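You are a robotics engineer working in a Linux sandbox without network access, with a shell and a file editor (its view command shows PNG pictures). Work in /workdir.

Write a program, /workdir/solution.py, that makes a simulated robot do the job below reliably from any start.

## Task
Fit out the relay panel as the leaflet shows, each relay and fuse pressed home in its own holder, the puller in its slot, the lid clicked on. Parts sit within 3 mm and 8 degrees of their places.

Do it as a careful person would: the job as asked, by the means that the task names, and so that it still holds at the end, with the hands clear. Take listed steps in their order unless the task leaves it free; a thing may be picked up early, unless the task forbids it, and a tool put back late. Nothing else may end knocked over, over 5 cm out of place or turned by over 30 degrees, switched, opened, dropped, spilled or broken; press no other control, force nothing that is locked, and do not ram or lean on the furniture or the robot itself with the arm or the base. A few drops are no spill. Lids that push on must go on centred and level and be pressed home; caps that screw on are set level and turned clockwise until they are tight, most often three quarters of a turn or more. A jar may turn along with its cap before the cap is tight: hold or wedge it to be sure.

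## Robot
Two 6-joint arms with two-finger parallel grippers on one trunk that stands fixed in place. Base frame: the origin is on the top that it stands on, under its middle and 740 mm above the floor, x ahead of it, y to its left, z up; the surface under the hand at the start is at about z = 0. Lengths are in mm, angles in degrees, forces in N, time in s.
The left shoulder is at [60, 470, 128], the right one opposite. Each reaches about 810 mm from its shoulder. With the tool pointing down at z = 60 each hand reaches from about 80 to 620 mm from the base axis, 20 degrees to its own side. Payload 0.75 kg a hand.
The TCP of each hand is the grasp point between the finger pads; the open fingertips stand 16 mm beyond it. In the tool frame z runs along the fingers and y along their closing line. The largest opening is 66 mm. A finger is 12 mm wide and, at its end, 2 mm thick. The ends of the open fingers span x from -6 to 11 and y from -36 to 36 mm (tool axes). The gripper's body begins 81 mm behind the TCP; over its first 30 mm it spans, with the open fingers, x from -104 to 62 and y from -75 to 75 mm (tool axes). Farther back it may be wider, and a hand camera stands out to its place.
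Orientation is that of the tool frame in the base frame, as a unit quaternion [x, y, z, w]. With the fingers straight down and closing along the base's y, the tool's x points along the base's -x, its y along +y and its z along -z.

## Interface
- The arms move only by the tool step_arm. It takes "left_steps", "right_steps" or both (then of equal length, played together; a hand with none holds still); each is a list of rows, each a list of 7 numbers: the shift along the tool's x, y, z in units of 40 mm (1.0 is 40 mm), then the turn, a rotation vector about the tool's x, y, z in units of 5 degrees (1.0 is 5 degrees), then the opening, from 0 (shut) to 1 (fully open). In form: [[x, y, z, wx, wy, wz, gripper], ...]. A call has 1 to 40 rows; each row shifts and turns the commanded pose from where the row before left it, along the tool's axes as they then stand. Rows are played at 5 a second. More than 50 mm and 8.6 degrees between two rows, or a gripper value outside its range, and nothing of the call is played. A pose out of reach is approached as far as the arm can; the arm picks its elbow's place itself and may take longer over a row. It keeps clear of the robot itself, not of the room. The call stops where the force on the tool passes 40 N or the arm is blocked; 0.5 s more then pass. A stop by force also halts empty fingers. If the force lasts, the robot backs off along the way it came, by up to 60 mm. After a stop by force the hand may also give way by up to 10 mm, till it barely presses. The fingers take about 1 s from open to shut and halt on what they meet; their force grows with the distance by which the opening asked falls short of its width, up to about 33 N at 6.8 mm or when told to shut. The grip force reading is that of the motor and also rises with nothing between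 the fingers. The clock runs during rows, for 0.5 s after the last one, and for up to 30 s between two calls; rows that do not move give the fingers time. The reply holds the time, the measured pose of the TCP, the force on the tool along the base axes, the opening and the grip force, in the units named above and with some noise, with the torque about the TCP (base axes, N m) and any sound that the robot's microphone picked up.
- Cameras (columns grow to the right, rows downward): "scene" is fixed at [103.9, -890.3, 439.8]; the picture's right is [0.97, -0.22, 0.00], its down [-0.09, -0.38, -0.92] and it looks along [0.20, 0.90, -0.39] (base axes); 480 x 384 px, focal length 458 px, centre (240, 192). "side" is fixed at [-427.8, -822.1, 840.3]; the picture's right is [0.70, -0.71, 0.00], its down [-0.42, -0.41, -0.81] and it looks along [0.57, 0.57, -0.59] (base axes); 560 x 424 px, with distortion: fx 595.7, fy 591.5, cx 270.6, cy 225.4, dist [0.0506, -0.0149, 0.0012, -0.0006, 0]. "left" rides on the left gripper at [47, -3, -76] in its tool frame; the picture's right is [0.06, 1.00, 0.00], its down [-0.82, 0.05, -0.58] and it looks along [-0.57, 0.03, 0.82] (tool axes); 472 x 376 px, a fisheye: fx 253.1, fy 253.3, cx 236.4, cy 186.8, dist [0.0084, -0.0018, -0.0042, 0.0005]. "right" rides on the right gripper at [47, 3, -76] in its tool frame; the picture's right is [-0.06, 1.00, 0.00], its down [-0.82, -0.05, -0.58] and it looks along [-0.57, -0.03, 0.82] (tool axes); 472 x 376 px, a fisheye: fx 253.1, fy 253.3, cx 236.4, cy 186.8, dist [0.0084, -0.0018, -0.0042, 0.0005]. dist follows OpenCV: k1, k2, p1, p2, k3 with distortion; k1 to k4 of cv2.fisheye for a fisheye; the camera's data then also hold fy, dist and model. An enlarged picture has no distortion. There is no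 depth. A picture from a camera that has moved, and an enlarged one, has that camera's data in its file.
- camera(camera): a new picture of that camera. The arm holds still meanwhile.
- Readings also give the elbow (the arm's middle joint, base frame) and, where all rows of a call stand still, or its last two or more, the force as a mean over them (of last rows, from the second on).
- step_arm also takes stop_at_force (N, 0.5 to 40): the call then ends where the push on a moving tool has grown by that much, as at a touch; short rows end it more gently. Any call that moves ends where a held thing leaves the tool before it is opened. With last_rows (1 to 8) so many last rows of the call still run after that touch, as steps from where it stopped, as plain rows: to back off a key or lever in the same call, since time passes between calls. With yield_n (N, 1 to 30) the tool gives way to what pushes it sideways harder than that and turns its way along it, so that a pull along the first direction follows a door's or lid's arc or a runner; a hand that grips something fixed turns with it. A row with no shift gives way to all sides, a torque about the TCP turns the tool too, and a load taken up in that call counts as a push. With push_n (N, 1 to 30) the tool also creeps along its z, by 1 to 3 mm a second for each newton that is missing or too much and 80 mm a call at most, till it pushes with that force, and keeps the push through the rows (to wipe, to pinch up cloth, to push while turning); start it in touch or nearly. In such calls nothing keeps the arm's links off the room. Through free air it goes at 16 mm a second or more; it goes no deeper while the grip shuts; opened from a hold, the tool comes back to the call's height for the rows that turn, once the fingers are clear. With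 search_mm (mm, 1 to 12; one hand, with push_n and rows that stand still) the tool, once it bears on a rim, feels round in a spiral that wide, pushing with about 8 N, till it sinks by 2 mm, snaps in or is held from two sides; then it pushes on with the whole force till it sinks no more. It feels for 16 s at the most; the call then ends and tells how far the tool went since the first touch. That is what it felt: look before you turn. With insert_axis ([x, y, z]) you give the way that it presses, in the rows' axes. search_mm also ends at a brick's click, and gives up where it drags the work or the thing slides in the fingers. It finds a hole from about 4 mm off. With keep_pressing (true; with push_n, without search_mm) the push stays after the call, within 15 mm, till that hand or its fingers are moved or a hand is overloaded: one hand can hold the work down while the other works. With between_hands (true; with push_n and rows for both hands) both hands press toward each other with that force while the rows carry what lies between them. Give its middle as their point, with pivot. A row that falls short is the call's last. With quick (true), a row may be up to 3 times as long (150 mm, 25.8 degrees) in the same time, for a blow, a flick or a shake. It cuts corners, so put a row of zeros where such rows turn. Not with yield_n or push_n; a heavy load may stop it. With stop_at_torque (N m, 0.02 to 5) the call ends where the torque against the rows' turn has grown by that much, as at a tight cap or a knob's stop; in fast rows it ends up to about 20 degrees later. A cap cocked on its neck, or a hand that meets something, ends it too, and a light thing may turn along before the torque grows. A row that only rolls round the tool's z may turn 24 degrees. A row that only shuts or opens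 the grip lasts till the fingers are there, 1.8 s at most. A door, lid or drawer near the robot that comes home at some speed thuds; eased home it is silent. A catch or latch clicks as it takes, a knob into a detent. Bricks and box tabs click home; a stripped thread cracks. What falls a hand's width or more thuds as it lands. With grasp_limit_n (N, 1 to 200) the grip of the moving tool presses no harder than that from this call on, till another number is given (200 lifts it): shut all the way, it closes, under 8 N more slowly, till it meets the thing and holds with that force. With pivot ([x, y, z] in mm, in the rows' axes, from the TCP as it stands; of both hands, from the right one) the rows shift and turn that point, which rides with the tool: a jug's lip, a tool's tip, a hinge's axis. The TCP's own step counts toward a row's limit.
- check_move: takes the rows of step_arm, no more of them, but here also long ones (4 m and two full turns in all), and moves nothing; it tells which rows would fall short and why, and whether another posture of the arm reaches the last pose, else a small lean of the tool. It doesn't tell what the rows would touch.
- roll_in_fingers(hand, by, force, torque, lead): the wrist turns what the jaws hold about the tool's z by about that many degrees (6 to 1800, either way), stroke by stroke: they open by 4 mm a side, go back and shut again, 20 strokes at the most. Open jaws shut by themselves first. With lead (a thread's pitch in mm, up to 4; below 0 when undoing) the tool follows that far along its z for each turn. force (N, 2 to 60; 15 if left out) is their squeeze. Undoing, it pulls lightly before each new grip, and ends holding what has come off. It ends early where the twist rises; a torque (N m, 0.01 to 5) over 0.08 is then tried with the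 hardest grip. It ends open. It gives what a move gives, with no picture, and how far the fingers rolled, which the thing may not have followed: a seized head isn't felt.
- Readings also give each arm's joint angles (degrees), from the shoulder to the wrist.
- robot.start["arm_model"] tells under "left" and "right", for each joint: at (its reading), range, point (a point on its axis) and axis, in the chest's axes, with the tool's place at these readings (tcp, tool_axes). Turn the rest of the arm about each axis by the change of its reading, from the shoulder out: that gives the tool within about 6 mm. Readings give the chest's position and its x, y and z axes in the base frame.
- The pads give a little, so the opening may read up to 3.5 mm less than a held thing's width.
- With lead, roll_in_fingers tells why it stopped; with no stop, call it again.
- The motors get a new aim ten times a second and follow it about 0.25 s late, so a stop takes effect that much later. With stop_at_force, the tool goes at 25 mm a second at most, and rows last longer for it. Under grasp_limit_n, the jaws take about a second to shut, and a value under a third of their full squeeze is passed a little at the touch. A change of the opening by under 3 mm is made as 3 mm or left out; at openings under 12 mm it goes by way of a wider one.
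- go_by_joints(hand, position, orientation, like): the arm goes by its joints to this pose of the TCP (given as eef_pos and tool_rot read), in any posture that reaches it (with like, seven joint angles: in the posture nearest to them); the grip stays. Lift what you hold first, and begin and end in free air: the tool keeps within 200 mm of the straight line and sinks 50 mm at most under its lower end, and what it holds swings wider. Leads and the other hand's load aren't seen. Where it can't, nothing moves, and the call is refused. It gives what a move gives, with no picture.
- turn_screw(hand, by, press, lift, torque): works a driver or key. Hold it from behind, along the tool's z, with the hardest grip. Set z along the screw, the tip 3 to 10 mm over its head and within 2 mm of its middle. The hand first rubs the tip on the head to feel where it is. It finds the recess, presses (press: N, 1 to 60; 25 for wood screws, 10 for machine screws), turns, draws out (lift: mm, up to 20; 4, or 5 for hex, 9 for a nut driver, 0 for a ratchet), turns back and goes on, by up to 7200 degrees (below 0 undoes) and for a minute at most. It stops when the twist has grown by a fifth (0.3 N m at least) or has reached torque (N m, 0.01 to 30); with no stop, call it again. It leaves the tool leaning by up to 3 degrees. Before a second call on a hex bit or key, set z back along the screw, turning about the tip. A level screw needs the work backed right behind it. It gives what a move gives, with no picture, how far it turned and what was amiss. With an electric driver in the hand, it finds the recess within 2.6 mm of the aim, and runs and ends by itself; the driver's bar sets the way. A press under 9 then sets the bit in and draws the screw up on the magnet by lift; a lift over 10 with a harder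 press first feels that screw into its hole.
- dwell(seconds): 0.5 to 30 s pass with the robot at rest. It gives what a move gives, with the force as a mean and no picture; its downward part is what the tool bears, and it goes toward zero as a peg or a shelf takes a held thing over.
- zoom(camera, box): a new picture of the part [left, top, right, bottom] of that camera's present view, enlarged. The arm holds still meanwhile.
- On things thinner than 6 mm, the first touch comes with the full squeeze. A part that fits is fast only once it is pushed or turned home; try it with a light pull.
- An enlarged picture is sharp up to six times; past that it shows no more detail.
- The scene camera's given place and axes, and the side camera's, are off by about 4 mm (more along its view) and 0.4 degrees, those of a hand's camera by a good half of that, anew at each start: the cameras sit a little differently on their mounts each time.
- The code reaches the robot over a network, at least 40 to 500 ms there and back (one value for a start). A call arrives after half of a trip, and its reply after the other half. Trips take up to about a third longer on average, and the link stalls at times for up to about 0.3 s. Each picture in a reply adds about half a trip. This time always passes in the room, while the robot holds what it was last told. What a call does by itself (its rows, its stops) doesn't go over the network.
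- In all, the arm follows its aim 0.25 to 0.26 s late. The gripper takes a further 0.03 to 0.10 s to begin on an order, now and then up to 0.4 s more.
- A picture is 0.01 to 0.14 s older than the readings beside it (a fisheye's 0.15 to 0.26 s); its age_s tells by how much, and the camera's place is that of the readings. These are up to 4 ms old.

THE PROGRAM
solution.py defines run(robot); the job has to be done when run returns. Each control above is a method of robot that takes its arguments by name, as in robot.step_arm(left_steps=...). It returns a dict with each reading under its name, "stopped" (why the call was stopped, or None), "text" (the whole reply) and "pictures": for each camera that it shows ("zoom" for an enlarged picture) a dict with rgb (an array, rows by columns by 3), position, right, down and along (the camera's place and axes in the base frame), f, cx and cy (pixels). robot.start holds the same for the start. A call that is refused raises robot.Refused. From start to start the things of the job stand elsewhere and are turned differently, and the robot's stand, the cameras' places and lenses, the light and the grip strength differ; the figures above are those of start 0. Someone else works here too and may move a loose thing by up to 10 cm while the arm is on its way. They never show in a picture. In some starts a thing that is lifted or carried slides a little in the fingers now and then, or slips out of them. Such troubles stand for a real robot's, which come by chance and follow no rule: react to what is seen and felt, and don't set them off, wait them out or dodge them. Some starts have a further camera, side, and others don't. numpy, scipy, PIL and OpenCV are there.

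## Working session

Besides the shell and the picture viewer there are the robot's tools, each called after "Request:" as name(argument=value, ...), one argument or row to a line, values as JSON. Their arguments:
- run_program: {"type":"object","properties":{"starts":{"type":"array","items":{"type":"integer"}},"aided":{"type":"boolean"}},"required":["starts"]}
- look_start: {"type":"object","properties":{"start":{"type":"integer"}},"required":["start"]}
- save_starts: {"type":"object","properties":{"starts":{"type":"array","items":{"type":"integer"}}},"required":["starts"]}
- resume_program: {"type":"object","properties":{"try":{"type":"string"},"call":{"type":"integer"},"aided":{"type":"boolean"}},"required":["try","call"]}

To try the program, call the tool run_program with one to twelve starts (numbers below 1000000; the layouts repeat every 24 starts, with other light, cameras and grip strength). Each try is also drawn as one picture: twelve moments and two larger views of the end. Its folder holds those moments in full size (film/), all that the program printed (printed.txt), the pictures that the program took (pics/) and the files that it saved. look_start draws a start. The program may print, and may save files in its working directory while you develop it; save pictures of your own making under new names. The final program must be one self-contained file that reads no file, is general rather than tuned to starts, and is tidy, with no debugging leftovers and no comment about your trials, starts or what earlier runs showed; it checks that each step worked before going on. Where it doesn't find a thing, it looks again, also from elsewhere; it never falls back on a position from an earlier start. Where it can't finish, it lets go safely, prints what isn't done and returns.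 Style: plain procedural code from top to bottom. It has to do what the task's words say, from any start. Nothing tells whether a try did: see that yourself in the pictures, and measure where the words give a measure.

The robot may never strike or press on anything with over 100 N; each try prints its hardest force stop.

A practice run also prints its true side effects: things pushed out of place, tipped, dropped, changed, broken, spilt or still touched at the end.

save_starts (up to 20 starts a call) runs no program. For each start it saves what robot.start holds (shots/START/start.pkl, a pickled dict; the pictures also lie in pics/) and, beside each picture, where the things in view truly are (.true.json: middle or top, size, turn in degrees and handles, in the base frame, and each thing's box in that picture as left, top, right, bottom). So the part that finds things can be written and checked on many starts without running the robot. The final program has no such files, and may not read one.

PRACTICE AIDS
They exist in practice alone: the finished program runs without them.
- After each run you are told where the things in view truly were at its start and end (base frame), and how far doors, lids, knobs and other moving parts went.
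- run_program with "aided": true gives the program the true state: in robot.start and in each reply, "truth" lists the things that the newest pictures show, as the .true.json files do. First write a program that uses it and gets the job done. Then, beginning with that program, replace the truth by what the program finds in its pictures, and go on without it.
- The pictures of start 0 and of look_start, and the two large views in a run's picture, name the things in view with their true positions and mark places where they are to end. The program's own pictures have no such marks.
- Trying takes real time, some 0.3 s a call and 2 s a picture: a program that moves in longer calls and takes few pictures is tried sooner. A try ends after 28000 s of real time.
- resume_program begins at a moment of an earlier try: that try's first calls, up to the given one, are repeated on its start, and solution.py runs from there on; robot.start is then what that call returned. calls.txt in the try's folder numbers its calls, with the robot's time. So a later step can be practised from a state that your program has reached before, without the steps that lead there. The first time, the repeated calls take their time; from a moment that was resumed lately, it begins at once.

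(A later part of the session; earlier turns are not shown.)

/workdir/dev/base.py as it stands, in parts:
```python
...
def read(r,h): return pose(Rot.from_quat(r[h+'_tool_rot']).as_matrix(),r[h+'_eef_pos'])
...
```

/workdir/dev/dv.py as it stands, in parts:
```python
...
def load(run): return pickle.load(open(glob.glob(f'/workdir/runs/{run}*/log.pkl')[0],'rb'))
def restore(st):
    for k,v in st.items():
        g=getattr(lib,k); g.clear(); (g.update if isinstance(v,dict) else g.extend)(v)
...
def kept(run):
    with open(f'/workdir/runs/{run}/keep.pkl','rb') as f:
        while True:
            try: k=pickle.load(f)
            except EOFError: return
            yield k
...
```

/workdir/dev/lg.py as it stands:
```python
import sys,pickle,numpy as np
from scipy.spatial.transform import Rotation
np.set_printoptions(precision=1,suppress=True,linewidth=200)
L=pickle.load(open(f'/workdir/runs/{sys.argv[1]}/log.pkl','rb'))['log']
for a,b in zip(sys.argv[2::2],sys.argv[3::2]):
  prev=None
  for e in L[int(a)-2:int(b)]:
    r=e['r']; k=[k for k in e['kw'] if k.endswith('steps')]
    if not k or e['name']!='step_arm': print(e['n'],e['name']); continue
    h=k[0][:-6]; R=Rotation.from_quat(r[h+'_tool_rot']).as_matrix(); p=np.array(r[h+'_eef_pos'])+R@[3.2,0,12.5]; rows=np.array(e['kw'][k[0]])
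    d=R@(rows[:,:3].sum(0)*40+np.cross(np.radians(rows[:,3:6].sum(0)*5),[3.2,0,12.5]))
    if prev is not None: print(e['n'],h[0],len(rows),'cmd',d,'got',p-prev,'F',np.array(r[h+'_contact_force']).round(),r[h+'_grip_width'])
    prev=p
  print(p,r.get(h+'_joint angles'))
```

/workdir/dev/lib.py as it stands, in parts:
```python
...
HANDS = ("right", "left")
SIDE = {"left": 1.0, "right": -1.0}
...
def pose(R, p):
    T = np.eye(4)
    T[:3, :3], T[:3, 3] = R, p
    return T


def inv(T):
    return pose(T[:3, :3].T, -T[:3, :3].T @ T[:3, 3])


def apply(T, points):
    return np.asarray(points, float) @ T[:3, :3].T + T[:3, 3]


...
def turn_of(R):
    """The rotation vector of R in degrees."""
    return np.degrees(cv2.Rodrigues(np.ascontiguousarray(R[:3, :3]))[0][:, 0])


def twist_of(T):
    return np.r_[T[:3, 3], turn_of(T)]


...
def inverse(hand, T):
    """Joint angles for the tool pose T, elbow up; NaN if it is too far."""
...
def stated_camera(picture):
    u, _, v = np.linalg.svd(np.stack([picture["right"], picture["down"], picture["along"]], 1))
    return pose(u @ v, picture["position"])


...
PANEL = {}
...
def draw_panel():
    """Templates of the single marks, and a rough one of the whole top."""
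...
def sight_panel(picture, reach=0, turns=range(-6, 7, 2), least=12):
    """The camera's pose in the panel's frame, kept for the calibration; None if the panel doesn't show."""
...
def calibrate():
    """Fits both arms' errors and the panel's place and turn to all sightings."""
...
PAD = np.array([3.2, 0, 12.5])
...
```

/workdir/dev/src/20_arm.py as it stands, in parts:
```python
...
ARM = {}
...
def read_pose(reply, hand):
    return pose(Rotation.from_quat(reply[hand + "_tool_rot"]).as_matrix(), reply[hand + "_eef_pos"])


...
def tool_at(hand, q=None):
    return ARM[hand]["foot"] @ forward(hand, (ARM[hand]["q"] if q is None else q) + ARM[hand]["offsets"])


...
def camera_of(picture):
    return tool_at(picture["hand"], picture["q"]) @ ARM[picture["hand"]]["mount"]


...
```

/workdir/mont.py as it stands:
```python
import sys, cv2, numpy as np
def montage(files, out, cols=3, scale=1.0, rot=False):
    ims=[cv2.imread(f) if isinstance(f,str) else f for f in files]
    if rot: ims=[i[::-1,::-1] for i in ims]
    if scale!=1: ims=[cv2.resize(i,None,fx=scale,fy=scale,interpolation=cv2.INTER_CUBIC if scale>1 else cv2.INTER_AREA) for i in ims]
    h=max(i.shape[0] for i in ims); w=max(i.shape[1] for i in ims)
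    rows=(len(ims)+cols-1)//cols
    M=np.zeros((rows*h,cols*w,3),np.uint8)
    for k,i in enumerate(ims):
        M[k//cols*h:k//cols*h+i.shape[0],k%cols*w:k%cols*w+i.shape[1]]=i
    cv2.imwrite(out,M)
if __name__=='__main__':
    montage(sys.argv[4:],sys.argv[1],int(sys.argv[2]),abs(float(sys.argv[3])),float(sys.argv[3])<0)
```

```bash
cd /workdir; cat > dev/a3.py <<'E'
import sys,pickle
sys.path.insert(0,'/workdir/dev')
from dv import *
run=sys.argv[1]
K=list(kept(run))
log=pickle.load(open(f'/workdir/runs/{run}/log.pkl','rb'))['log']
marks=[k for k in K if k['name']=='mark']
restore(marks[0]['st'])
for k in K:
    if k['name']=='mark': print('---',k['index'])
    if k['name']!='inspect': continue
    p=k['pics'][0]; h=p['hand']; Tm=tool_at(h,p['q'])
    l=[l for l in log if l['n']<=k['n'] and l['name']=='step_arm' and h+'_steps' in l['kw']][-1]
    Tr=tool_at(h,inverse(h,read_pose(l['r'],h)))
    nx=[l for l in log if l['n']>k['n'] and l['name']=='step_arm'][0]
    print(k['n'],l['n'],h,'pic - reply',(apply(Tm,PAD)-apply(Tr,PAD)).round(1),turn_of(Tm@inv(Tr)).round(2),'Fz',l['r'][h+'_contact_force'], [x['name'] for x in log if l['n']<x['n']<=k['n']])
E
python3 dev/a3.py 027_start0 2>&1| sed -n 25,42p;  python3 dev/lg.py 027_start0 557 580
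```

```text
413 411 left pic - reply [ 0.9 -1.1  0.1] [-0.16  0.06 -0.07] Fz [2.3, -4.3, 11.5] ['zoom', 'zoom']
--- 3
475 472 right pic - reply [-1.9  1.1 -1.3] [-0.02  0.2   0.01] Fz [0.5, 1.3, 2.2] ['step_arm', 'zoom', 'zoom']
499 497 right pic - reply [-1.2  1.6 -0. ] [ 0.09  0.09 -0.07] Fz [-4.2, -10.9, 5.0] ['zoom', 'zoom']
505 503 right pic - reply [-1.4  1.3  0. ] [ 0.13 -0.03 -0.04] Fz [-0.6, -6.9, 11.0] ['zoom', 'zoom']
514 512 right pic - reply [-1.2  1.7  0.2] [ 0.11 -0.07 -0.07] Fz [-0.5, -0.4, -4.4] ['zoom', 'zoom']
540 538 right pic - reply [-1.2  1.4 -0.2] [ 0.08  0.06 -0.06] Fz [-0.4, -7.3, 6.1] ['zoom', 'zoom']
548 546 right pic - reply [-1.   1.5 -0.3] [ 0.08 -0.01 -0.05] Fz [-0.8, 0.2, 8.3] ['zoom', 'zoom']
557 555 right pic - reply [-1.   1.4 -0.1] [-0.01  0.05 -0.01] Fz [-1.2, -0.3, -3.0] ['zoom', 'zoom']
577 575 right pic - reply [-1.4  1.4 -0.1] [ 0.1  -0.02  0.01] Fz [-1.2, -1.9, 4.6] ['zoom', 'zoom']
586 584 right pic - reply [-1.2  1.5 -0. ] [-0.01  0.02 -0.05] Fz [-0.2, -1.3, 13.7] ['zoom', 'zoom']
597 595 right pic - reply [-1.3  1.5 -0.1] [0.15 0.08 0.14] Fz [-0.5, 0.2, -2.8] ['zoom', 'zoom']
608 606 right pic - reply [-1.4  1.5  0. ] [0.05 0.06 0.  ] Fz [-1.9, -2.0, 4.7] ['zoom', 'zoom']
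617 615 right pic - reply [-1.6  1.1 -0.3] [ 0.06  0.11 -0.01] Fz [3.9, 2.4, 12.7] ['zoom', 'zoom']
628 626 right pic - reply [-1.3  1.7 -0.4] [-0.    0.01  0.08] Fz [0.5, -1.0, -3.4] ['zoom', 'zoom']
642 640 right pic - reply [-1.1  1.6 -0.3] [ 0.08 -0.04 -0.14] Fz [-0.4, -2.2, 5.1] ['zoom', 'zoom']
651 649 right pic - reply [-1.2  1.1 -0. ] [ 0.09  0.08 -0.  ] Fz [2.6, 2.3, 13.5] ['zoom', 'zoom']
662 660 right pic - reply [-1.   1.7 -0.2] [ 0.05  0.03 -0.04] Fz [-0.9, -0.5, -4.5] ['zoom', 'zoom']
556 zoom
557 zoom
559 r 1 cmd [-1.5 -0.  -1.5] got [-0.7 -0.7 -1.5] F [1. 0. 2.] 21.8
560 r 1 cmd [-1.4  0.4 -1.5] got [-1.8  0.8 -1.4] F [ 0. -1.  0.] 21.8
561 r 1 cmd [-0.3 -0.  -1.5] got [-0.3  0.2 -0.8] F [-0.  1.  2.] 21.8
562 r 1 cmd [-0.1 -0.2 -1.5] got [-1.1 -1.  -1.7] F [1. 0. 1.] 21.8
563 r 1 cmd [ 0.6  0.5 -1.4] got [-0.1 -0.  -2.5] F [-0.  0.  2.] 21.8
564 r 1 cmd [0.7 0.5 0.3] got [-0.1  0.  -0.4] F [-1.  0.  2.] 21.8
565 r 1 cmd [0.7 0.5 0.3] got [-0.2 -0.  -0.4] F [-2. -1.  0.] 21.8
566 r 1 cmd [0.9 0.5 0.3] got [0. 0. 0.] F [-3. -1.  1.] 21.8
567 r 1 cmd [0.9 0.5 0.3] got [ 0.1  0.2 -0.1] F [-4. -4.  1.] 21.8
568 r 1 cmd [0.8 0.4 0.3] got [ 0.4  0.8 -0.2] F [-4. -3.  1.] 21.8
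569 r 1 cmd [ 0.6 -0.1  0.3] got [ 0.1  0.1 -0. ] F [-4. -2.  1.] 21.8
570 r 1 cmd [ 0.6 -0.1  0.3] got [ 0.  -0.1 -0. ] F [-4. -3.  0.] 21.8
571 r 1 cmd [ 0.5 -0.1  0.3] got [ 0.2 -0.   0. ] F [-4. -4.  1.] 21.8
572 r 1 cmd [ 0.4 -0.1 -1.2] got [0.8 0.4 0.1] F [-4. -2.  3.] 21.8
573 r 1 cmd [-0.  -0.3 -1.2] got [0.1 0.1 0. ] F [-3. -2.  2.] 21.8
574 r 1 cmd [-0.1 -0.4 -1.2] got [0.8 0.6 0.1] F [-2. -2.  4.] 21.8
575 r 1 cmd [-0.7 -0.8 -1.2] got [0.3 0.  0. ] F [-1. -2.  5.] 21.8
576 zoom
577 zoom
578 r 8 cmd [0. 0. 0.] got [ 0.5 -0.1  0.1] F [-1. -2.  6.] 21.8
579 r 8 cmd [-3.  0. -0.] got [ 0.1  0.  -0.1] F [1. 0. 6.] 21.8
580 r 8 cmd [6.  0.1 0. ] got [ 0.6  0.1 -0.1] F [-4. -3.  6.] 21.8
[334.8 -78.4  54.8] [40.9, 16.7, 0.0, 112.3, 59.2, 38.7, 83.9]
```

```bash
cd /workdir; ls runs/027_start0/pics | head -5; cat runs/027_start0/pics/$(ls runs/027_start0/pics | grep json | sed -n 30p); python3 - <<'E'
import pickle
log=pickle.load(open('/workdir/runs/027_start0/log.pkl','rb'))['log']
for n in (575,576,577,578): print({k:v for k,v in log[n-1]['r'].items()} if n!=578 else '', log[n-1]['kw'] if n in (576,577) else '')
E
```

```text
000_left.json
000_left.png
000_right.json
000_right.png
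000_scene.json
{"position": [250.4, 221.8, 290.6], "right": [0.2192, -0.9237, -0.3142], "down": [-0.9461, -0.2798, 0.1627], "along": [-0.2383, 0.2616, -0.9353], "f": 253.1, "cx": 236.4, "cy": 186.8, "fy": 253.3, "dist": [0.0084, -0.0018, -0.0042, 0.0005], "model": "fisheye", "age_s": 0.189}{'stopped': None, 'text': "clock: 687.8\nleft_eef_pos: [270.5, -17.1, 105.4]\nleft_tool_rot: [0.369, 0.903, -0.061, 0.211]\nleft_contact_force: [-0.2, -0.1, 0.5]\nleft_wrist_torque: [0.02, 0.02, -0.04]\nleft_grip_width: 66.1\nleft_gripper_force: 0.0\nleft_joint angles: [71.7, 23.1, 0.0, 85.3, -17.5, 51.4, 35.7]\nleft_elbow: [113.9, 305.8, 381.1]\nright_eef_pos: [334.2, -89.2, 62.0]\nright_tool_rot: [0.644, 0.676, 0.245, -0.263]\nright_contact_force: [-1.2, -1.9, 4.6]\nright_wrist_torque: [-0.04, 0.08, -0.02]\nright_grip_width: 21.8\nright_gripper_force: 32.8\nright_joint angles: [41.2, 16.4, 0.0, 112.6, 59.2, 38.1, 84.0]\nright_elbow: [166.9, -377.0, 399.0]\nright joints allow a turn about the tool's z of: [90.0, -260.0]\nchest position: [-0.0, 0.1, 128.0]\nchest axes: [[1.0, 0.0, 0.0], [0.0, 1.0, 0.0], [0.0, 0.0, 1.0]]", 'clock': 687.8, 'left_eef_pos': [270.5, -17.1, 105.4], 'left_tool_rot': [0.369, 0.903, -0.061, 0.211], 'left_contact_force': [-0.2, -0.1, 0.5], 'left_wrist_torque': [0.02, 0.02, -0.04], 'left_grip_width': 66.1, 'left_gripper_force': 0.0, 'left_joint angles': [71.7, 23.1, 0.0, 85.3, -17.5, 51.4, 35.7], 'left_elbow': [113.9, 305.8, 381.1], 'right_eef_pos': [334.2, -89.2, 62.0], 'right_tool_rot': [0.644, 0.676, 0.245, -0.263], 'right_contact_force': [-1.2, -1.9, 4.6], 'right_wrist_torque': [-0.04, 0.08, -0.02], 'right_grip_width': 21.8, 'right_gripper_force': 32.8, 'right_joint angles': [41.2, 16.4, 0.0, 112.6, 59.2, 38.1, 84.0], 'right_elbow': [166.9, -377.0, 399.0], "right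 joints allow a turn about the tool's z of": [90.0, -260.0], 'chest position': [-0.0, 0.1, 128.0], 'chest axes': [[1.0, 0.0, 0.0], [0.0, 1.0, 0.0], [0.0, 0.0, 1.0]]} 
{'stopped': None, 'text': '1.45 times; it has an f, cx and cy of its own', '1.45 times; it has an f, cx and cy of its own': ''} {'camera': 'right', 'box': [109, 21, 359, 271]}
{'stopped': None, 'text': '3.91 times; it has an f, cx and cy of its own', '3.91 times; it has an f, cx and cy of its own': ''} {'camera': 'left', 'box': [180, 119, 296, 235]}
 
```

```bash
cd /workdir; ls runs/027_start0/pics | sed -n '9,14p;200,204p'; cat > dev/a4.py <<'E'
import sys,pickle,json,os
sys.path.insert(0,'/workdir/dev')
from dv import *
run=sys.argv[1]
log=pickle.load(open(f'/workdir/runs/{run}/log.pkl','rb'))['log']
K=list(kept(run)); restore([k for k in K if k['name']=='mark'][0]['st'])
files=sorted(f for f in os.listdir(f'/workdir/runs/{run}/pics') if f.endswith('json') and not f.startswith('000'))
shots=[l for l in log if l['name'] in('camera','zoom')]
print(len(files),len(shots))
for h in HANDS:
  print(h,'camera in tool',twist_of(ARM[h]['camera']))
  c=0
  for f,s in zip(files,shots):
    if s['kw']['camera']!=h: continue
    c+=1
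    if c>int(sys.argv[2]): break
    p=json.load(open(f'/workdir/runs/{run}/pics/'+f)); l=[l for l in log if l['n']<s['n'] and h+'_eef_pos' in l['r']][-1]
    T=read_pose(l['r'],h); C=stated_camera(p); d=C[:3,3]-(T@ARM[h]['camera'])[:3,3]
    print(s['n'],s['name'],'base',d.round(1),'tool',(d@T[:3,:3]).round(1),'rot',turn_of(inv(T@ARM[h]['camera'])@C).round(1),'z',T[:3,2].round(1),'x',T[:3,0].round(1))
E
python3 dev/a4.py 027_start0 24
```

```text
004_right.json
004_right.png
006_right.json
006_right.png
009_right.json
009_right.png
445_zoom.png
452_zoom.json
452_zoom.png
453_zoom.json
453_zoom.png
173 173
right camera in tool [ 47.15   3.8  -76.43 -26.99 -28.54  90.16]
3 camera base [-1.5  1.2 -0.3] tool [ 1.  -1.5  0.7] rot [ 0.1  0.  -0. ] z [ 0.   0.3 -0.9] x [-0.   0.9  0.3]
5 camera base [-1.2  1.7 -0. ] tool [ 1.1 -1.2  1.4] rot [ 0.  -0.1 -0. ] z [-0.   0.8 -0.7] x [0.  0.7 0.8]
7 camera base [-1.3  1.3 -0.1] tool [ 1.1 -1.2  0.9] rot [ 0.  -0.1  0. ] z [-0.   0.6 -0.8] x [-0.   0.8  0.6]
10 camera base [-0.8  2.  -0.3] tool [ 0.6 -2.   0.6] rot [ 0.1 -0.   0.1] z [ 0.3  0.3 -0.9] x [0.6 0.7 0.5]
12 camera base [-0.3  2.3 -0.6] tool [-0.3 -2.3  0.5] rot [ 0.1 -0.   0. ] z [ 0.1 -0.  -1. ] x [1.  0.  0.1]
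14 camera base [-0.9  0.3 -0.1] tool [0.7 0.  0.6] rot [ 0.1 -0.1 -0. ] z [-0.6  0.2 -0.8] x [-0.8  0.2  0.6]
16 camera base [ 0.1 -0.1 -0.2] tool [-0.1 -0.1  0.2] rot [ 0.1 -0.1  0. ] z [-0.2 -0.1 -1. ] x [-1.  -0.2  0.2]
18 camera base [ 0.5  1.2 -0. ] tool [-1.1 -0.5  0.3] rot [ 0.1 -0.2 -0.1] z [-0.   0.2 -1. ] x [ 0.  -1.  -0.2]
20 camera base [ 0.8  2.  -0.3] tool [-1.2 -1.5  1. ] rot [ 0.1  0.  -0. ] z [-0.2  0.5 -0.9] x [ 0.3 -0.8 -0.5]
22 camera base [-0.9  2.  -0.2] tool [ 0.5 -1.8  1.2] rot [ 0.1 -0.   0. ] z [ 0.2  0.6 -0.8] x [0.6 0.6 0.5]
24 camera base [ 0.   1.6 -0.5] tool [-0.1 -1.6 -0.1] rot [ 0.1 -0.1  0.1] z [ 0.3 -0.4 -0.9] x [0.9 0.  0.3]
26 camera base [ 0.6  1.1 -0.3] tool [-0.7 -1.1 -0.2] rot [ 0.1 -0.1 -0. ] z [ 0.3 -0.6 -0.8] x [ 0.4 -0.6  0.7]
28 camera base [ 0.1  1.9 -0.1] tool [ 0.1 -1.9  0.1] rot [ 0.2 -0.1  0. ] z [ 0.7 -0.  -0.8] x [0.8 0.  0.7]
30 camera base [-0.   2.1 -0.5] tool [-0.2 -2.1  0.3] rot [ 0.1 -0.  -0. ] z [ 0.7 -0.  -0.8] x [0.8 0.  0.7]
32 camera base [ 0.8  1.7 -0.2] tool [-0.4 -1.8 -0.2] rot [ 0.1 -0.1  0. ] z [ 0.5 -0.4 -0.8] x [ 0.6 -0.5  0.6]
107 zoom base [123.3 178.9  -8.3] tool [-193.2   35.8   93.2] rot [ 19.3  38.5 -35.7] z [ 0.3  0.3 -0.9] x [-0.6 -0.7 -0.4]
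141 zoom base [124.1 175.3  11.8] tool [-199.9   31.4   72.7] rot [ 18.6  38.7 -35.6] z [ 0.3  0.3 -0.9] x [-0.6 -0.7 -0.4]
149 zoom base [121.9 182.3  -5.6] tool [-196.5   38.7   89.5] rot [ 19.5  37.9 -36.6] z [ 0.3  0.3 -0.9] x [-0.6 -0.7 -0.4]
160 zoom base [121.  185.9  -7.9] tool [-197.5   42.1   92.4] rot [ 18.9  38.3 -36.3] z [ 0.3  0.3 -0.9] x [-0.6 -0.7 -0.4]
191 zoom base [119.9 188.6  12. ] tool [-206.6   43.3   74.5] rot [ 19.3  38.2 -36.3] z [ 0.3  0.3 -0.9] x [-0.6 -0.7 -0.4]
199 zoom base [245.6 589.7  71.9] tool [-579.9  226.6  160.1] rot [ 26.  -56.4 131.1] z [ 0.3  0.3 -0.9] x [-0.6 -0.7 -0.4]
209 zoom base [229.  684.1 -42.2] tool [-588.1  309.8  283.4] rot [  -6.5 -122.4   35.1] z [ 0.3  0.3 -0.9] x [-0.6 -0.7 -0.4]
222 zoom base [1.3 2.1 2. ] tool [-3.   0.4 -0.9] rot [-0.5 -0.2  0.3] z [ 0.3  0.3 -0.9] x [-0.6 -0.7 -0.4]
231 zoom base [0.8 0.9 0.2] tool [-1.2  0.   0.3] rot [-0.1 -0.2  0.1] z [ 0.3  0.3 -0.9] x [-0.6 -0.7 -0.4]
left camera in tool [ 46.15  -2.65 -75.93 -28.07 -26.56  83.52]
35 camera base [ 0.9 -1.   0.3] tool [ 1.  -0.9  0. ] rot [ 0.  -0.   0.1] z [ 0.  -0.3 -0.9] x [-0.  -0.9  0.3]
37 camera base [ 1.  -0.5  0.7] tool [ 0.8 -1.  -0.1] rot [0.2 0.  0.2] z [-0.  -0.7 -0.7] x [-0.  -0.7  0.7]
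39 camera base [ 1.1 -0.7  0.7] tool [ 1.  -1.1 -0.2] rot [0.2 0.  0.1] z [-0.  -0.5 -0.8] x [ 0.  -0.8  0.5]
42 camera base [1.3 0.  0.5] tool [ 1.  -0.9  0.1] rot [0.1 0.1 0.2] z [ 0.4 -0.3 -0.9] x [ 0.6 -0.6  0.5]
44 camera base [1.7 0.1 0.3] tool [ 1.8 -0.1  0. ] rot [0.1 0.  0.1] z [ 0.2  0.  -1. ] x [1.  0.  0.2]
46 camera base [ 0.1 -0.4  0.7] tool [ 0.5 -0.4 -0.6] rot [0.1 0.1 0.1] z [-0.5 -0.1 -0.8] x [-0.8 -0.3  0.6]
48 camera base [-0.3  0.1  0.2] tool [ 0.3  0.1 -0.1] rot [-0.   0.   0.1] z [-0.1  0.1 -1. ] x [-1.   0.1  0.1]
50 camera base [ 0.3  0.9 -0.2] tool [ 0.9  0.3 -0. ] rot [0.  0.1 0.2] z [ 0.  -0.2 -1. ] x [-0.   1.  -0.2]
52 camera base [ 1.   0.7 -0.4] tool [ 1.   0.7 -0.2] rot [0.1 0.  0.2] z [-0.2 -0.4 -0.9] x [ 0.3  0.8 -0.5]
54 camera base [ 1.2 -0.2  0.5] tool [ 1.2 -0.6 -0.1] rot [ 0.1 -0.   0.1] z [ 0.2 -0.5 -0.8] x [ 0.7 -0.6  0.5]
56 camera base [2.  0.4 0.5] tool [ 2.  -0.2  0.3] rot [0.1 0.1 0. ] z [ 0.3  0.4 -0.9] x [0.9 0.  0.4]
58 camera base [1.2 0.6 0.6] tool [1.3 0.8 0.3] rot [0.1 0.  0.1] z [ 0.3  0.6 -0.7] x [0.3 0.6 0.7]
60 camera base [1.7 0.5 0.6] tool [ 1.7 -0.5  0.8] rot [0.2 0.1 0.1] z [ 0.7  0.  -0.7] x [0.7 0.  0.7]
62 camera base [1.6 0.4 0.7] tool [ 1.6 -0.3  0.6] rot [0.1 0.1 0.1] z [ 0.7  0.  -0.7] x [0.7 0.  0.7]
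64 camera base [0.7 0.8 0.5] tool [ 1.1 -0.1  0.3] rot [0.1 0.1 0.2] z [ 0.5  0.5 -0.7] x [0.5 0.5 0.7]
66 zoom base [ 1.4 -0.   0.8] tool [ 1.5 -0.5  0.3] rot [ 0.2 -0.   0.2] z [ 0.7 -0.2 -0.7] x [ 0.7 -0.3  0.7]
68 zoom base [1.6 0.5 0.4] tool [1.7 0.  0.2] rot [0.1 0.  0.1] z [ 0.4 -0.2 -0.9] x [0.9 0.3 0.3]
71 zoom base [ 1.  -0.8  0.1] tool [ 0.7 -1.1 -0.1] rot [0.  0.  0.1] z [ 0.  0. -1.] x [-0.1 -1.  -0. ]
87 zoom base [-125.7 -369.8  -58.2] tool [-310.8  -69.8 -233.3] rot [-11.5 -10.  170.1] z [ 0.1  0.7 -0.7] x [0.1 0.7 0.7]
89 zoom base [ -42.  -527.   -40.2] tool [-499.1  -19.2 -178.1] rot [-14.6 -59.8 107.2] z [-0.3  0.4 -0.9] x [0.1 0.9 0.4]
91 zoom base [-103.8 -504.4   36.6] tool [-329.3 -134.6  374.1] rot [-12.2 154.7 -83.3] z [ 0.  -0.8 -0.6] x [-0.1  0.6 -0.8]
106 zoom base [148.3 -17.   -2.2] tool [  12.3 -148.3   11.6] rot [-53.3  30.  -50.9] z [-0.  -0.6 -0.8] x [-0.  -0.8  0.6]
140 zoom base [148.3 -14.5  12.7] tool [  17.3 -148.5   -4. ] rot [-52.5  30.6 -51.8] z [-0.  -0.6 -0.8] x [-0.  -0.8  0.6]
148 zoom base [148.6 -17.   13.3] tool [  19.6 -148.8   -2.8] rot [-52.7  30.6 -51.7] z [-0.  -0.6 -0.8] x [-0.  -0.8  0.6]
```

```bash
cd /workdir; ls runs shots | tr '\n' ' '; cat > dev/a5.py <<'E'
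import sys,pickle,json,os
sys.path.insert(0,'/workdir/dev')
from dv import *
def pics(run,upto=70):
    log=pickle.load(open(f'/workdir/runs/{run}/log.pkl','rb'))['log']
    d=f'/workdir/runs/{run}/pics/'; out=[]
    for s in log[:upto]:
        if s['name']!='camera': continue
        h=s['kw']['camera']; f=d+'%03d_%s'%(s['n']+1,h)
        if not os.path.exists(f+'.json'): print('missing',f); continue
        p=json.load(open(f+'.json')); p['rgb']=cv2.imread(f+'.png')[...,::-1]
        l=[l for l in log if l['n']<s['n'] and h+'_eef_pos' in l['r']][-1]
        out.append(dict(p,hand=h,T=read_pose(l['r'],h),n=s['n']))
    return out
if __name__=='__main__':
  for run in sys.argv[1:]:
    P=pics(run); K=next(k for k in kept(run) if k['name']=='mark'); restore(K['st'])
    for h in HANDS:
        Q=[p for p in P if p['hand']==h]
        A=np.concatenate([np.c_[p['T'][:3,:3],np.eye(3)] for p in Q]); y=np.concatenate([np.array(p['position'])-p['T'][:3,3] for p in Q])
        v=np.linalg.lstsq(A,y,rcond=None)[0]
        print(run,h,len(Q),'m',v[:3],'b',v[3:],'res %.2f'%(A@v-y).std(),'rot',np.mean([turn_of(inv(p['T'])@stated_camera(p)) for p in Q],0),'| old mount',ARM[h]['mount'][:3,3], ARM[h]['errors'][9:12])
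E
python3 dev/a5.py 027_start0 027_start3 026_start7 025_start5
```

```text
runs: 002_start1 003_start0 004_start0 005_start0 005_start8 006_start0 007_start0 008_start0 009_start0 010_start0 011_start0 012_start0 012_start1 012_start2 012_start3 012_start4 012_start5 012_start6 012_start7 012_start8 012_start9 013_start0 014_start0 015_start0 016_start0 017_start0 018_start0 019_start0 020_start0 021_start0 022_start0 023_start0 024_start0 025_start0 025_start3 025_start5 026_start0 026_start3 026_start7 027_start0 027_start3  shots: 0 1 10 11 12 13 14 15 16 17 18 19 2 3 4 5 6 7 8 9 missing /workdir/runs/027_start0/pics/008_right
missing /workdir/runs/027_start0/pics/011_right
missing /workdir/runs/027_start0/pics/015_right
missing /workdir/runs/027_start0/pics/017_right
missing /workdir/runs/027_start0/pics/023_right
missing /workdir/runs/027_start0/pics/025_right
missing /workdir/runs/027_start0/pics/027_right
missing /workdir/runs/027_start0/pics/033_right
missing /workdir/runs/027_start0/pics/036_left
missing /workdir/runs/027_start0/pics/038_left
missing /workdir/runs/027_start0/pics/040_left
missing /workdir/runs/027_start0/pics/043_left
missing /workdir/runs/027_start0/pics/047_left
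missing /workdir/runs/027_start0/pics/049_left
missing /workdir/runs/027_start0/pics/051_left
missing /workdir/runs/027_start0/pics/053_left
missing /workdir/runs/027_start0/pics/055_left
missing /workdir/runs/027_start0/pics/059_left
missing /workdir/runs/027_start0/pics/061_left
missing /workdir/runs/027_start0/pics/063_left
027_start0 right 7 m [-57.82  43.54 -79.71] b [-37.85  84.18  38.17] res 52.64 rot [-29.33 -15.64   5.29] | old mount [ 49.13   4.57 -79.79] [0.02 0.26 0.01]
027_start0 left 3 m [ 128.76  -71.13 -489.86] b [  34.9  -112.3  -444.72] res 82.29 rot [-42.82 -32.67  94.24] | old mount [ 47.47  -1.81 -78.32] [-0.12 -0.12  0.02]
missing /workdir/runs/027_start3/pics/008_right
missing /workdir/runs/027_start3/pics/011_right
missing /workdir/runs/027_start3/pics/015_right
missing /workdir/runs/027_start3/pics/017_right
missing /workdir/runs/027_start3/pics/023_right
missing /workdir/runs/027_start3/pics/025_right
missing /workdir/runs/027_start3/pics/027_right
missing /workdir/runs/027_start3/pics/033_right
missing /workdir/runs/027_start3/pics/036_left
missing /workdir/runs/027_start3/pics/038_left
missing /workdir/runs/027_start3/pics/040_left
missing /workdir/runs/027_start3/pics/043_left
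missing /workdir/runs/027_start3/pics/047_left
missing /workdir/runs/027_start3/pics/049_left
missing /workdir/runs/027_start3/pics/051_left
missing /workdir/runs/027_start3/pics/053_left
missing /workdir/runs/027_start3/pics/055_left
missing /workdir/runs/027_start3/pics/059_left
missing /workdir/runs/027_start3/pics/061_left
missing /workdir/runs/027_start3/pics/063_left
027_start3 right 7 m [-55.17  49.88 -77.03] b [-39.91  82.7   39.74] res 54.29 rot [-30.68 -16.01   5.6 ] | old mount [ 44.6    3.72 -76.52] [-0.24 -0.   -0.05]
027_start3 left 3 m [ 113.92 -121.88 -307.87] b [ -14.35 -148.61 -287.76] res 86.71 rot [-41.68 -32.88  93.91] | old mount [ 47.7   -2.62 -73.93] [-0.16 -0.01 -0.01]
missing /workdir/runs/026_start7/pics/008_right
missing /workdir/runs/026_start7/pics/011_right
missing /workdir/runs/026_start7/pics/015_right
missing /workdir/runs/026_start7/pics/017_right
missing /workdir/runs/026_start7/pics/023_right
missing /workdir/runs/026_start7/pics/025_right
missing /workdir/runs/026_start7/pics/027_right
missing /workdir/runs/026_start7/pics/033_right
missing /workdir/runs/026_start7/pics/036_left
missing /workdir/runs/026_start7/pics/038_left
missing /workdir/runs/026_start7/pics/041_left
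missing /workdir/runs/026_start7/pics/043_left
missing /workdir/runs/026_start7/pics/047_left
missing /workdir/runs/026_start7/pics/049_left
missing /workdir/runs/026_start7/pics/051_left
missing /workdir/runs/026_start7/pics/053_left
missing /workdir/runs/026_start7/pics/059_left
026_start7 right 7 m [-58.33  44.98 -78.87] b [-41.1   83.    41.37] res 53.05 rot [-29.15 -15.14   6.09] | old mount [ 45.19   4.14 -75.68] [ 0.16  0.14 -0.04]
026_start7 left 3 m [ -86.1   -94.02 -303.33] b [  60.62  -54.23 -167.39] res 28.45 rot [-21.52 -26.03 -42.51] | old mount [ 46.    -1.1  -73.41] [ 0.08 -0.03 -0.  ]
missing /workdir/runs/025_start5/pics/008_right
missing /workdir/runs/025_start5/pics/011_right
missing /workdir/runs/025_start5/pics/015_right
missing /workdir/runs/025_start5/pics/017_right
missing /workdir/runs/025_start5/pics/023_right
missing /workdir/runs/025_start5/pics/025_right
missing /workdir/runs/025_start5/pics/027_right
missing /workdir/runs/025_start5/pics/033_right
missing /workdir/runs/025_start5/pics/036_left
missing /workdir/runs/025_start5/pics/038_left
missing /workdir/runs/025_start5/pics/040_left
missing /workdir/runs/025_start5/pics/043_left
missing /workdir/runs/025_start5/pics/047_left
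missing /workdir/runs/025_start5/pics/049_left
missing /workdir/runs/025_start5/pics/051_left
missing /workdir/runs/025_start5/pics/053_left
missing /workdir/runs/025_start5/pics/055_left
missing /workdir/runs/025_start5/pics/059_left
missing /workdir/runs/025_start5/pics/061_left
missing /workdir/runs/025_start5/pics/063_leftTraceback (most recent call last):
  File "/workdir/dev/a5.py", line 17, in <module>
    P=pics(run); K=next(k for k in kept(run) if k['name']=='mark'); restore(K['st'])
                   ~~~~^^^^^^^^^^^^^^^^^^^^^^^^^^^^^^^^^^^^^^^^^^^
  File "/workdir/dev/a5.py", line 17, in <genexpr>
    P=pics(run); K=next(k for k in kept(run) if k['name']=='mark'); restore(K['st'])
                                   ~~~~^^^^^
  File "/workdir/dev/dv.py", line 35, in kept
    with open(f'/workdir/runs/{run}/keep.pkl','rb') as f:
         ~~~~^^^^^^^^^^^^^^^^^^^^^^^^^^^^^^^^^^^^^^
FileNotFoundError: [Errno 2] No such file or directory: '/workdir/runs/025_start5/keep.pkl'
```

```bash
cd /workdir; python3 - <<'E'
s=open('dev/a5.py').read()
s=s.replace("""    for s in log[:upto]:
        if s['name']!='camera': continue
        h=s['kw']['camera']; f=d+'%03d_%s'%(s['n']+1,h)
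        if not os.path.exists(f+'.json'): print('missing',f); continue
""","""    files=sorted((f[:-5] for f in os.listdir(d) if f.endswith('json') and not f.startswith('000')),key=lambda f:int(f.split('_')[0]))
    for s,f in zip([l for l in log[:upto] if l['name'] in('camera','zoom')],files):
        if s['name']!='camera': continue
        h=s['kw']['camera']; f=d+f
""")
open('dev/a5.py','w').write(s)
E
python3 dev/a5.py 027_start0 027_start3 026_start7 2>&1 | tail; cat dev/src/55_fit.py
```

```text
027_start0 right 15 m [ 47.06   2.78 -75.71] b [-0.26  1.06  0.41] res 0.14 rot [-26.86 -28.49  90.21] | old mount [ 49.13   4.57 -79.79] [0.02 0.26 0.01]
027_start0 left 15 m [ 47.04  -2.85 -75.84] b [0.77 0.1  0.14] res 0.17 rot [-28.06 -26.42  83.64] | old mount [ 47.47  -1.81 -78.32] [-0.12 -0.12  0.02]
027_start3 right 15 m [ 47.03   2.87 -75.74] b [0.96 0.18 0.4 ] res 0.13 rot [-26.9  -28.57  90.24] | old mount [ 44.6    3.72 -76.52] [-0.24 -0.   -0.05]
027_start3 left 15 m [ 47.21  -2.9  -76.02] b [ 0.17 -0.73 -0.02] res 0.15 rot [-28.13 -26.45  83.59] | old mount [ 47.7   -2.62 -73.93] [-0.16 -0.01 -0.01]
026_start7 right 15 m [ 47.06   2.8  -75.67] b [-1.09 -0.09  0.46] res 0.14 rot [-26.88 -28.5   90.23] | old mount [ 45.19   4.14 -75.68] [ 0.16  0.14 -0.04]
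026_start7 left 12 m [ 47.02  -2.86 -75.64] b [0.02 0.74 0.39] res 0.12 rot [-28.1  -26.44  83.65] | old mount [ 46.    -1.1  -73.41] [ 0.08 -0.03 -0.  ]

# ---------------------------------------------------------------- fitting a part's edges to pictures

OUTLINES = {}
PULLER_BLOCKS = [((0, 0, 10), (12, 8, 20)), ((4.7, 0, 28), (2.6, 8, 16)), ((-4.7, 0, 28), (2.6, 8, 16))]
MERIT = np.array([1, 0.25, 0.5, 0.25])


def outline(kind):
    """The part's edges in short pieces: middle, direction, length, the two faces that meet there."""
    if kind not in OUTLINES:
        size = KINDS[kind]
        axes, pieces = np.eye(3), []
        for middle, extent in PULLER_BLOCKS if kind == "puller" else [(UP * size["body"][2] / 2, size["body"])]:
            half = np.array(extent) / 2 - size["round"]
            for k in range(3):
                count = int(np.clip(half[k] / 3, 1, 4))
                length = max(2 * half[k] - 1, 1.2) / count
                for a, b in ((1, 1), (1, -1), (-1, 1), (-1, -1)):
                    first, second = a * axes[k - 1], b * axes[k - 2]
                    for along in (np.arange(count) - (count - 1) / 2) * length:
                        place = middle + (first + second) * half + along * axes[k]
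                        if kind != "puller" or not (abs(place[2] - 20) < 1 and abs(place[0]) > 3):
                            pieces.append((place, axes[k], length, first, second, False))
        width, x, y, length = size["blades"]
        for root in np.unique(lattice([-x, x], [-y, y], [0]), axis=0) if width else []:
            pieces.append((root - length * UP, axes[0], width - 2.5, -UP, -UP, True))
            for side in (axes[0], -axes[0]):
                for depth in (0.27, 0.65):
                    pieces.append((root + side * width / 2 - depth * length * UP, UP, 0.38 * length, side, side, True))
        OUTLINES[kind] = [np.array(column) for column in zip(*pieces)]
    return OUTLINES[kind]


def hue_of(colours):
    """Hue (degrees) and saturation in linear light, where glare and shade leave the hue alone."""
    light = np.maximum(colours, 1e-3) ** 2.2
    a, b = light[..., 0] - (light[..., 1] + light[..., 2]) / 2, (light[..., 1] - light[..., 2]) * 0.866
    return np.degrees(np.arctan2(b, a)), np.hypot(a, b) / light.max(-1)


def ramp(values, zero, one):
    return np.clip((values - zero) / (one - zero), 0, 1)


def likeness(colours, colour):
    """How much colours, given against the table's, look like the named one."""
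    hue, saturation = hue_of(colours)
    light = colours.max(-1)
    if colour == "black":
        return ramp(light, 0.6, 0.35) * np.maximum(ramp(saturation, 0.6, 0.4), ramp(light, 0.2, 0.12))
    if colour == "grey":
        return ramp(light, 0.97, 0.85) * ramp(light, 0.2, 0.3) * ramp(saturation, 0.4, 0.25)
    if colour == "white":
        return ramp(colours.min(-1), 1.0, 1.08) * ramp(saturation, 0.4, 0.25)
    middle, spread = HUES[colour]
    return ramp(np.abs((hue - middle + 180) % 360 - 180), 1.3 * spread, 0.8 * spread) * ramp(saturation, 0.15, 0.4)


def prepared(picture, colour, on_table=True):
    """A picture made ready for edge fitting: log colours, likeness to the part's colour, and where it is free."""
    rgb = picture["rgb"].astype(np.float32)
    free = ~finger_mask(picture, picture["opening"], 4)
    tint = ARM[picture["hand"]]["tint"]
    if on_table:
        small = cv2.resize(rgb, None, fx=0.25, fy=0.25, interpolation=cv2.INTER_AREA)
        usable = cv2.resize(np.uint8(free), small.shape[1::-1], interpolation=cv2.INTER_NEAREST) > 0
        shade = cv2.resize(np.float32(table_shade(small, usable, 24, tint)), rgb.shape[1::-1])
    else:
        shade = 150 * tint
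    colours = np.float32(cv2.GaussianBlur(rgb, (0, 0), 1.5) / shade)
    alike = likeness(colours, colour) * (on_table or colour in HUES)
    return dict(picture=picture, camera=camera_of(picture), free=np.float32(free), colours=colours,
                image=np.float32(np.dstack([np.log(cv2.GaussianBlur(rgb, (0, 0), 0.7) + 20), alike])))


def seen_edges(kind, eye):
    """The pieces of edge that show from a point in the part's frame, with their outward direction."""
    middle, along, length, first, second, blade = outline(kind)
    ray = eye - middle
    ray /= np.linalg.norm(ray, axis=1)[:, None]
    out = np.cross(along, ray)
    across = np.linalg.norm(out, axis=1)
    out *= (np.sign(np.sum(out * (first + second), 1) + 1e-9) / (across + 1e-9))[:, None]
    facing = np.stack([np.sum(first * ray, 1), np.sum(second * ray, 1)])
    rim = (facing.max(0) > 0) & (facing.min(0) <= 0) & ~blade
    crease = (facing.min(0) > 0.12) & ~blade
    radius = KINDS[kind]["round"]
    middle = middle + radius * (rim[:, None] * out + crease[:, None] * (first + second) * 0.707)
    half = np.array(KINDS[kind]["body"]) / 2 + 0.3
    enter = (np.array([-half, half])[:, None] + UP * (half[2] - 0.3) - middle) / (ray + 1e-9)
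    covered = (enter.min(0).max(1) < enter.max(0).min(1)) & (enter.max(0).min(1) > 0)
    shown = (rim | crease | (blade & ~covered)) & (across > 0.3)
    return middle[shown], along[shown], length[shown] * across[shown], out[shown], rim[shown], blade[shown]


def behind_fingers(points, eye, opening):
    """Which points, given in a tool's frame, that tool's fingers hide from the eye."""
    lengths = np.linalg.norm(eye - points, axis=1, keepdims=True)
    rays = (eye - points) / lengths
    steps = np.clip(np.sum((-20 * UP - points) * rays, 1, keepdims=True) + np.arange(-60, 60, 1.5), 0, lengths - 15)
    x, y, z = (points[:, None] + rays[:, None] * steps[..., None]).transpose(2, 0, 1)
    back, out = 16 - z, np.abs(y) - opening / 2
    return ((back > -1) & (x > -2.8 - 0.38 * back) & (x < 9.2 + 0.21 * back)
            & (out > 0.05 * back - 0.2) & (out < 3 + 0.35 * back)).any(1)


def search_edges(view, kind, T, reach):
    """Looks across each piece of edge for the step in the picture; gives how far off it is and how clear."""
    to_camera = inv(view["camera"]) @ T
    middle, along, length, out, rim, blade = seen_edges(kind, inv(to_camera)[:3, 3])
    centre, beside, onward = project(view["picture"], apply(to_camera, [middle, middle + 0.5 * out, middle + 0.5 * along]))
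    step = max(reach / 10, 0.1)
    offsets = np.arange(-14, 15) * step
    spots = centre[:, None] + 2 * (onward - centre)[:, None] * (length[:, None] * np.linspace(-0.4, 0.4, 6))[..., None]
    pixels = spots[:, :, None] + 2 * (beside - centre)[:, None, None] * offsets[:, None]
    profile = sample(view["image"], pixels.reshape(-1, 29, 2)).reshape(-1, 6, 29, 4).mean(1)
    free = (sample(view["free"], spots) * inside(view["picture"], spots, 3)).min(1) > 0.5
    if "holder" in view:
        to_tool = inv(view["holder"])
        free &= ~behind_fingers(apply(to_tool @ T, middle), apply(to_tool, view["camera"][:3, 3]), view["opening"])
    change = (profile[:, 5:26] + profile[:, 6:27] - profile[:, 3:24] - profile[:, 2:23])[..., :3] / 2
    strength = np.linalg.norm(change, axis=2)
    strength = np.maximum(strength - np.median(strength, axis=1, keepdims=True), 0)
    clear = strength / (strength + 0.12)
    summed = np.cumsum(np.pad(profile[..., 3], ((0, 0), (1, 0))), 1)
    falls = (summed[:, 4:25] - summed[:, :21] - summed[:, 9:30] + summed[:, 5:26]) / 4
    merit = (clear * (1 + np.where(rim[:, None], 1.0, 0.0) * falls) + 0.05 * strength) * (1 - 0.4 * np.linspace(-1, 1, 21) ** 2)
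    best = np.clip(merit.argmax(1), 1, 19)
    low, top, high = np.take_along_axis(strength, best[:, None] + [-1, 0, 1], 1).T
    offset = (best - 10 + np.clip(0.5 * (high - low) / np.maximum(2 * top - low - high, 1e-6), -0.5, 0.5)) * step
    pick = np.arange(len(best)), best
    return dict(middle=middle, out=out, offset=offset, length=length * free, clear=clear[pick], falls=falls[pick],
                rim=rim, blade=blade, alike=profile[:, :6, 3].mean(1))


def fit_part(views, kind, T, reaches, prior=None, blades=True):
    """Moves the part's pose onto the edges. prior: a pose, and its spread in the part's axes (mm, degrees)."""
    centre = shifted(np.eye(4), UP * KINDS[kind]["body"][2] / 2)
    anchor, spread = prior or (T, [8, 8, 8, 15, 15, 15])
    for reach in reaches:
        found = [search_edges(view, kind, T, reach) for view in views]
        e = {key: np.concatenate([f[key] for f in found]) for key in found[0]}
        rows = np.c_[e["out"], np.radians(np.cross(e["middle"] - centre[:3, 3], e["out"]))]
        trust = np.where(e["rim"], 1.0, np.where(e["blade"], 0.5 * blades, 0.25)) * e["clear"] ** 2 * e["length"] / 6
        strayed = inv(anchor @ centre) @ T @ centre
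        strayed, stiff = np.r_[strayed[:3, 3], turn_of(strayed)], 1 / np.array(spread, float) ** 2
        scale, move = 0.1 + 0.2 * reach, np.zeros(6)
        for _ in range(4):
            weight = trust / (scale ** 2 + (rows @ move - e["offset"]) ** 2)
            move = np.linalg.solve(rows.T * weight @ rows + np.diag(stiff), rows.T @ (weight * e["offset"]) - stiff * strayed)
        T = T @ centre @ twist(move) @ inv(centre)
    return T


def judge(views, kind, T):
    """Shares of the outline, the inner edges and the blades that lie on steps, and of the body that has its colour."""
    found = [search_edges(view, kind, T, 1.2) for view in views]
    e = {key: np.concatenate([f[key] for f in found]) for key in found[0]}
    hit = e["clear"] * np.exp(-(e["offset"] / 0.6) ** 2)

    def share(values, which):
        return float(np.sum((values * e["length"])[which]) / (np.sum(e["length"][which]) + 5))

    return np.array([share(hit, e["rim"]), share(hit, ~e["rim"] & ~e["blade"]), share(hit, e["blade"]), share(e["alike"], e["rim"])])


def lying(kind, x, y, floor, heading, on_edge=False):
    """The pose of a part on its side: x, y of the body's middle, heading from the blades to the head."""
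    w, t, body = KINDS[kind]["body"]
    R = rz(np.radians(heading)) @ np.array([[0, 0, 1], [1, 0, 0], [0, 1, 0.0]]) @ rz(np.pi / 2 * on_edge)
    return pose(R, np.array([x, y, floor + (w if on_edge else t) / 2]) - R[:, 2] * body / 2)


def same_box(kind, T):
    """All the poses that put a body of about this shape in the same place."""
    size, centre = np.array(KINDS[kind]["body"]), shifted(np.eye(4), UP * KINDS[kind]["body"][2] / 2)
    poses = []
    for R in Rotation.create_group("O").as_matrix().round():
        if np.abs(np.abs(R) @ size - size).max() < 3.5 and R[:, 0].sum() > 0:
            poses.append(T @ centre @ pose(R, 0) @ inv(centre))
    return poses


def locate(views, kind, place, floor=0.0, thorough=False):
    """The pose of a part near a place, and how well it agrees with the pictures."""
    def merit(T):
        return judge(views, kind, T) @ MERIT

    flat = [8, 8, 8, 4, 15, 4] if len(views) > 1 else [8, 1, 8, 1, 15, 1]
    starts = [(lying(kind, *place[:2], floor, heading), flat) for heading in range(0, 90 if kind == "cube" else 180, 22)]
    if thorough:
        chance = np.random.default_rng(0)
        centre = shifted(np.eye(4), UP * KINDS[kind]["body"][2] / 2)
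        for count in range(60):
            T = lying(kind, *place[:2], floor + 3, chance.uniform(0, 360), kind != "cube" and count % 6 == 0)
            if count % 6 == 1:
                T = pose(rz(chance.uniform(0, np.pi)), [*place[:2], floor])
            tilt = 25 if kind == "cube" else 14
            starts.append((T @ centre @ twist(chance.normal(0, [5, 2, 5, tilt, 0, tilt])) @ inv(centre), [8, 8, 8, 15, 15, 15]))
    bodies = []
    for T, spread in starts:
        for reach in (8, 6, 4, 3, 2):
            T = fit_part(views, kind, T, [reach], (T, spread), blades=False)
        bodies.append((judge(views, kind, T) @ [1, 0.25, 0, 0.25], len(bodies), T))
    poses, tried = [], []
    for _, _, T in sorted(bodies, reverse=True)[:5]:
        corners = apply(T, lattice(*[[-s / 2, s / 2] for s in KINDS[kind]["body"]]) + UP * KINDS[kind]["body"][2] / 2)
        if all(np.linalg.norm(corners[:, None] - other, axis=2).min(1).max() > 3 for other in tried):
            tried.append(corners)
            poses += [fit_part(views, kind, turned, (2.5, 1.5, 1, 1)) for turned in same_box(kind, T)]
    merits = [merit(T) for T in poses]
    best = int(np.argmax(merits))
    rivals = [m for m, T in zip(merits, poses) if np.abs(T[:3, 0] @ poses[best][:3, 0]) < 0.8 or T[:3, 2] @ poses[best][:3, 2] < 0.8]
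    return poses[best], merits[best], merits[best] - max(rivals)


def recentred(views, kind, place):
    """The middle of the patch of the part's colour that lies nearest to a place."""
    patch = lattice(*[np.arange(-30, 31.0)] * 2, [0]).reshape(61, 61, 3) + place
    alike = np.prod([sample(v["image"][..., 3], project(v["picture"], apply(inv(v["camera"]), patch))) + 0.05 for v in views], 0)
    alike = np.maximum(alike ** (1 / len(views)) - 0.2, 0)
    for _ in range(6):
        weight = alike * (np.linalg.norm(patch - place, axis=2) < KINDS[kind]["blob"] + 7)
        place = (np.tensordot(weight, patch, 2) + 20 * place) / (weight.sum() + 20)
    return place


def body_colour(views, kind, T):
    """The colour of the part's best lit face, against the table's, in the view with the least glare."""
    size, colours = np.array(KINDS[kind]["body"]), []
    axis = int(np.abs(T[2, :3]).argmax())
    face = lattice(*[[np.sign(T[2, k]) * 0.5] if k == axis else np.linspace(-0.35, 0.35, 7) for k in range(3)])
    for view in views:
        pixels = project(view["picture"], apply(inv(view["camera"]) @ T, (face + UP / 2) * size))
        colours.append(np.median(sample(view["colours"], pixels[None])[0], 0))
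    return min(colours, key=np.min)
```

```bash
cd /workdir; cat > dev/a6.py <<'E'
import sys,pickle,json,os
sys.path.insert(0,'/workdir/dev')
from dv import *
from a5 import pics
for run in sys.argv[1:]:
    P=pics(run); st=next(k for k in kept(run) if k['name']=='mark')['st']; draw_panel(); marks=dict(PANEL)
    restore(st); PANEL.update(marks=marks['marks'],whole=marks['whole'],sights=[],filled={})
    S=[]
    for p in P:
        h=p['hand']; p['q']=inverse(h,stated_camera(p)@inv(ARM[h]['camera']))
        if sight_panel(p,0,least=15) is not None: S.append((p,PANEL['sights'][-1]))
    for v in 'ABC':
        for p,s in S:
            h=p['hand']; Tp=stated_camera(p)@inv(ARM[h]['camera'])
            s['q']=inverse(h,{'A':Tp,'B':p['T'],'C':pose(Tp[:3,:3],p['T'][:3,3])}[v])
        calibrate(); r=calibrate()[:-36].reshape(-1,6)
        raw=np.array([twist_of(inv(PANEL["pose"]) @ camera_of(s) @ s["seen"]) for _,s in S])
        print(run,v,len(S),'res %.2f'%r.std(),'raw',np.median(np.abs(raw),0),*[ (ARM[h]['mount'][:3,3]-[47.05,2.85*-SIDE[h],-75.8]).round(1) for h in HANDS],twist_of(PANEL['pose'])[[0,1,5]], ARM['right']['errors'][12:],ARM['left']['errors'][12:])
E
OMP_NUM_THREADS=1 python3 dev/a6.py 027_start0 027_start3 026_start7 2>&1 | tail -12
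```

```text
027_start0 A 22 res 0.75 raw [0.09 0.13 0.08 0.09 0.1  0.03] [ 2.1  1.7 -4. ] [ 0.4  1.  -2.5] [302.74 -30.12   0.08] [-0.11 -1.22 -0.64  0.14  0.35  0.  ] [ 0.11  1.22 -0.3  -0.24  0.13  0.  ]
027_start0 B 22 res 0.82 raw [0.08 0.08 0.19 0.08 0.08 0.03] [ 1.9  0.6 -3.2] [ 1.2  0.7 -2. ] [302.25 -30.38   0.18] [-0.13 -0.81 -0.26  0.2   0.28  0.  ] [ 0.13  0.81 -0.8  -0.11  0.18  0.  ]
027_start0 C 22 res 0.75 raw [0.07 0.12 0.16 0.07 0.1  0.04] [ 2.1  0.5 -3.2] [ 1.4  0.9 -2.2] [302.34 -30.37   0.14] [-0.13 -0.62 -0.3   0.12  0.35  0.  ] [ 0.13  0.62 -0.19 -0.13  0.18  0.  ]
027_start3 A 22 res 0.84 raw [0.13 0.13 0.1  0.05 0.05 0.03] [-2.5  0.9 -0.7] [0.7 0.2 1.9] [299.06  68.3   -0.33] [0.03 0.68 0.14 0.21 0.06 0.  ] [-0.03 -0.68 -1.26 -0.07  0.21 -0.  ]
027_start3 B 22 res 0.91 raw [0.1  0.12 0.17 0.05 0.09 0.06] [-1.4  0.9 -0.2] [1.1 0.6 2. ] [297.9   68.33  -0.42] [0.04 0.81 0.55 0.11 0.15 0.  ] [-0.04 -0.81 -0.81 -0.17  0.21 -0.  ]
027_start3 C 22 res 0.83 raw [0.08 0.11 0.19 0.05 0.07 0.04] [-1.5  1.  -0.1] [0.9 0.8 1.8] [298.28  68.48  -0.39] [0.04 1.05 0.44 0.12 0.09 0.  ] [-0.04 -1.05 -1.17 -0.11  0.15 -0.  ]
026_start7 A 19 res 0.79 raw [0.09 0.09 0.22 0.08 0.1  0.03] [-1.9  1.3  0.1] [-1.1  1.7  2.4] [291.17 -80.83  -0.36] [ 0.07 -2.73 -0.59  0.44 -0.29 -0.  ] [-0.07  2.73 -1.24 -0.18  0.39  0.  ]
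026_start7 B 19 res 0.83 raw [0.08 0.09 0.14 0.1  0.1  0.03] [-2.8  1.   0.4] [-0.8  0.7  2.4] [292.   -81.15  -0.24] [ 0.06 -3.35 -0.2   0.39 -0.26 -0.  ] [-0.06  3.35 -1.14 -0.21  0.38  0.  ]
026_start7 C 19 res 0.78 raw [0.09 0.11 0.12 0.11 0.1  0.03] [-2.7  1.1  0.6] [-0.9  0.8  2.5] [291.88 -80.87  -0.28] [ 0.06 -3.23 -0.18  0.48 -0.33 -0.  ] [-0.06  3.23 -1.12 -0.13  0.42  0.  ]
```

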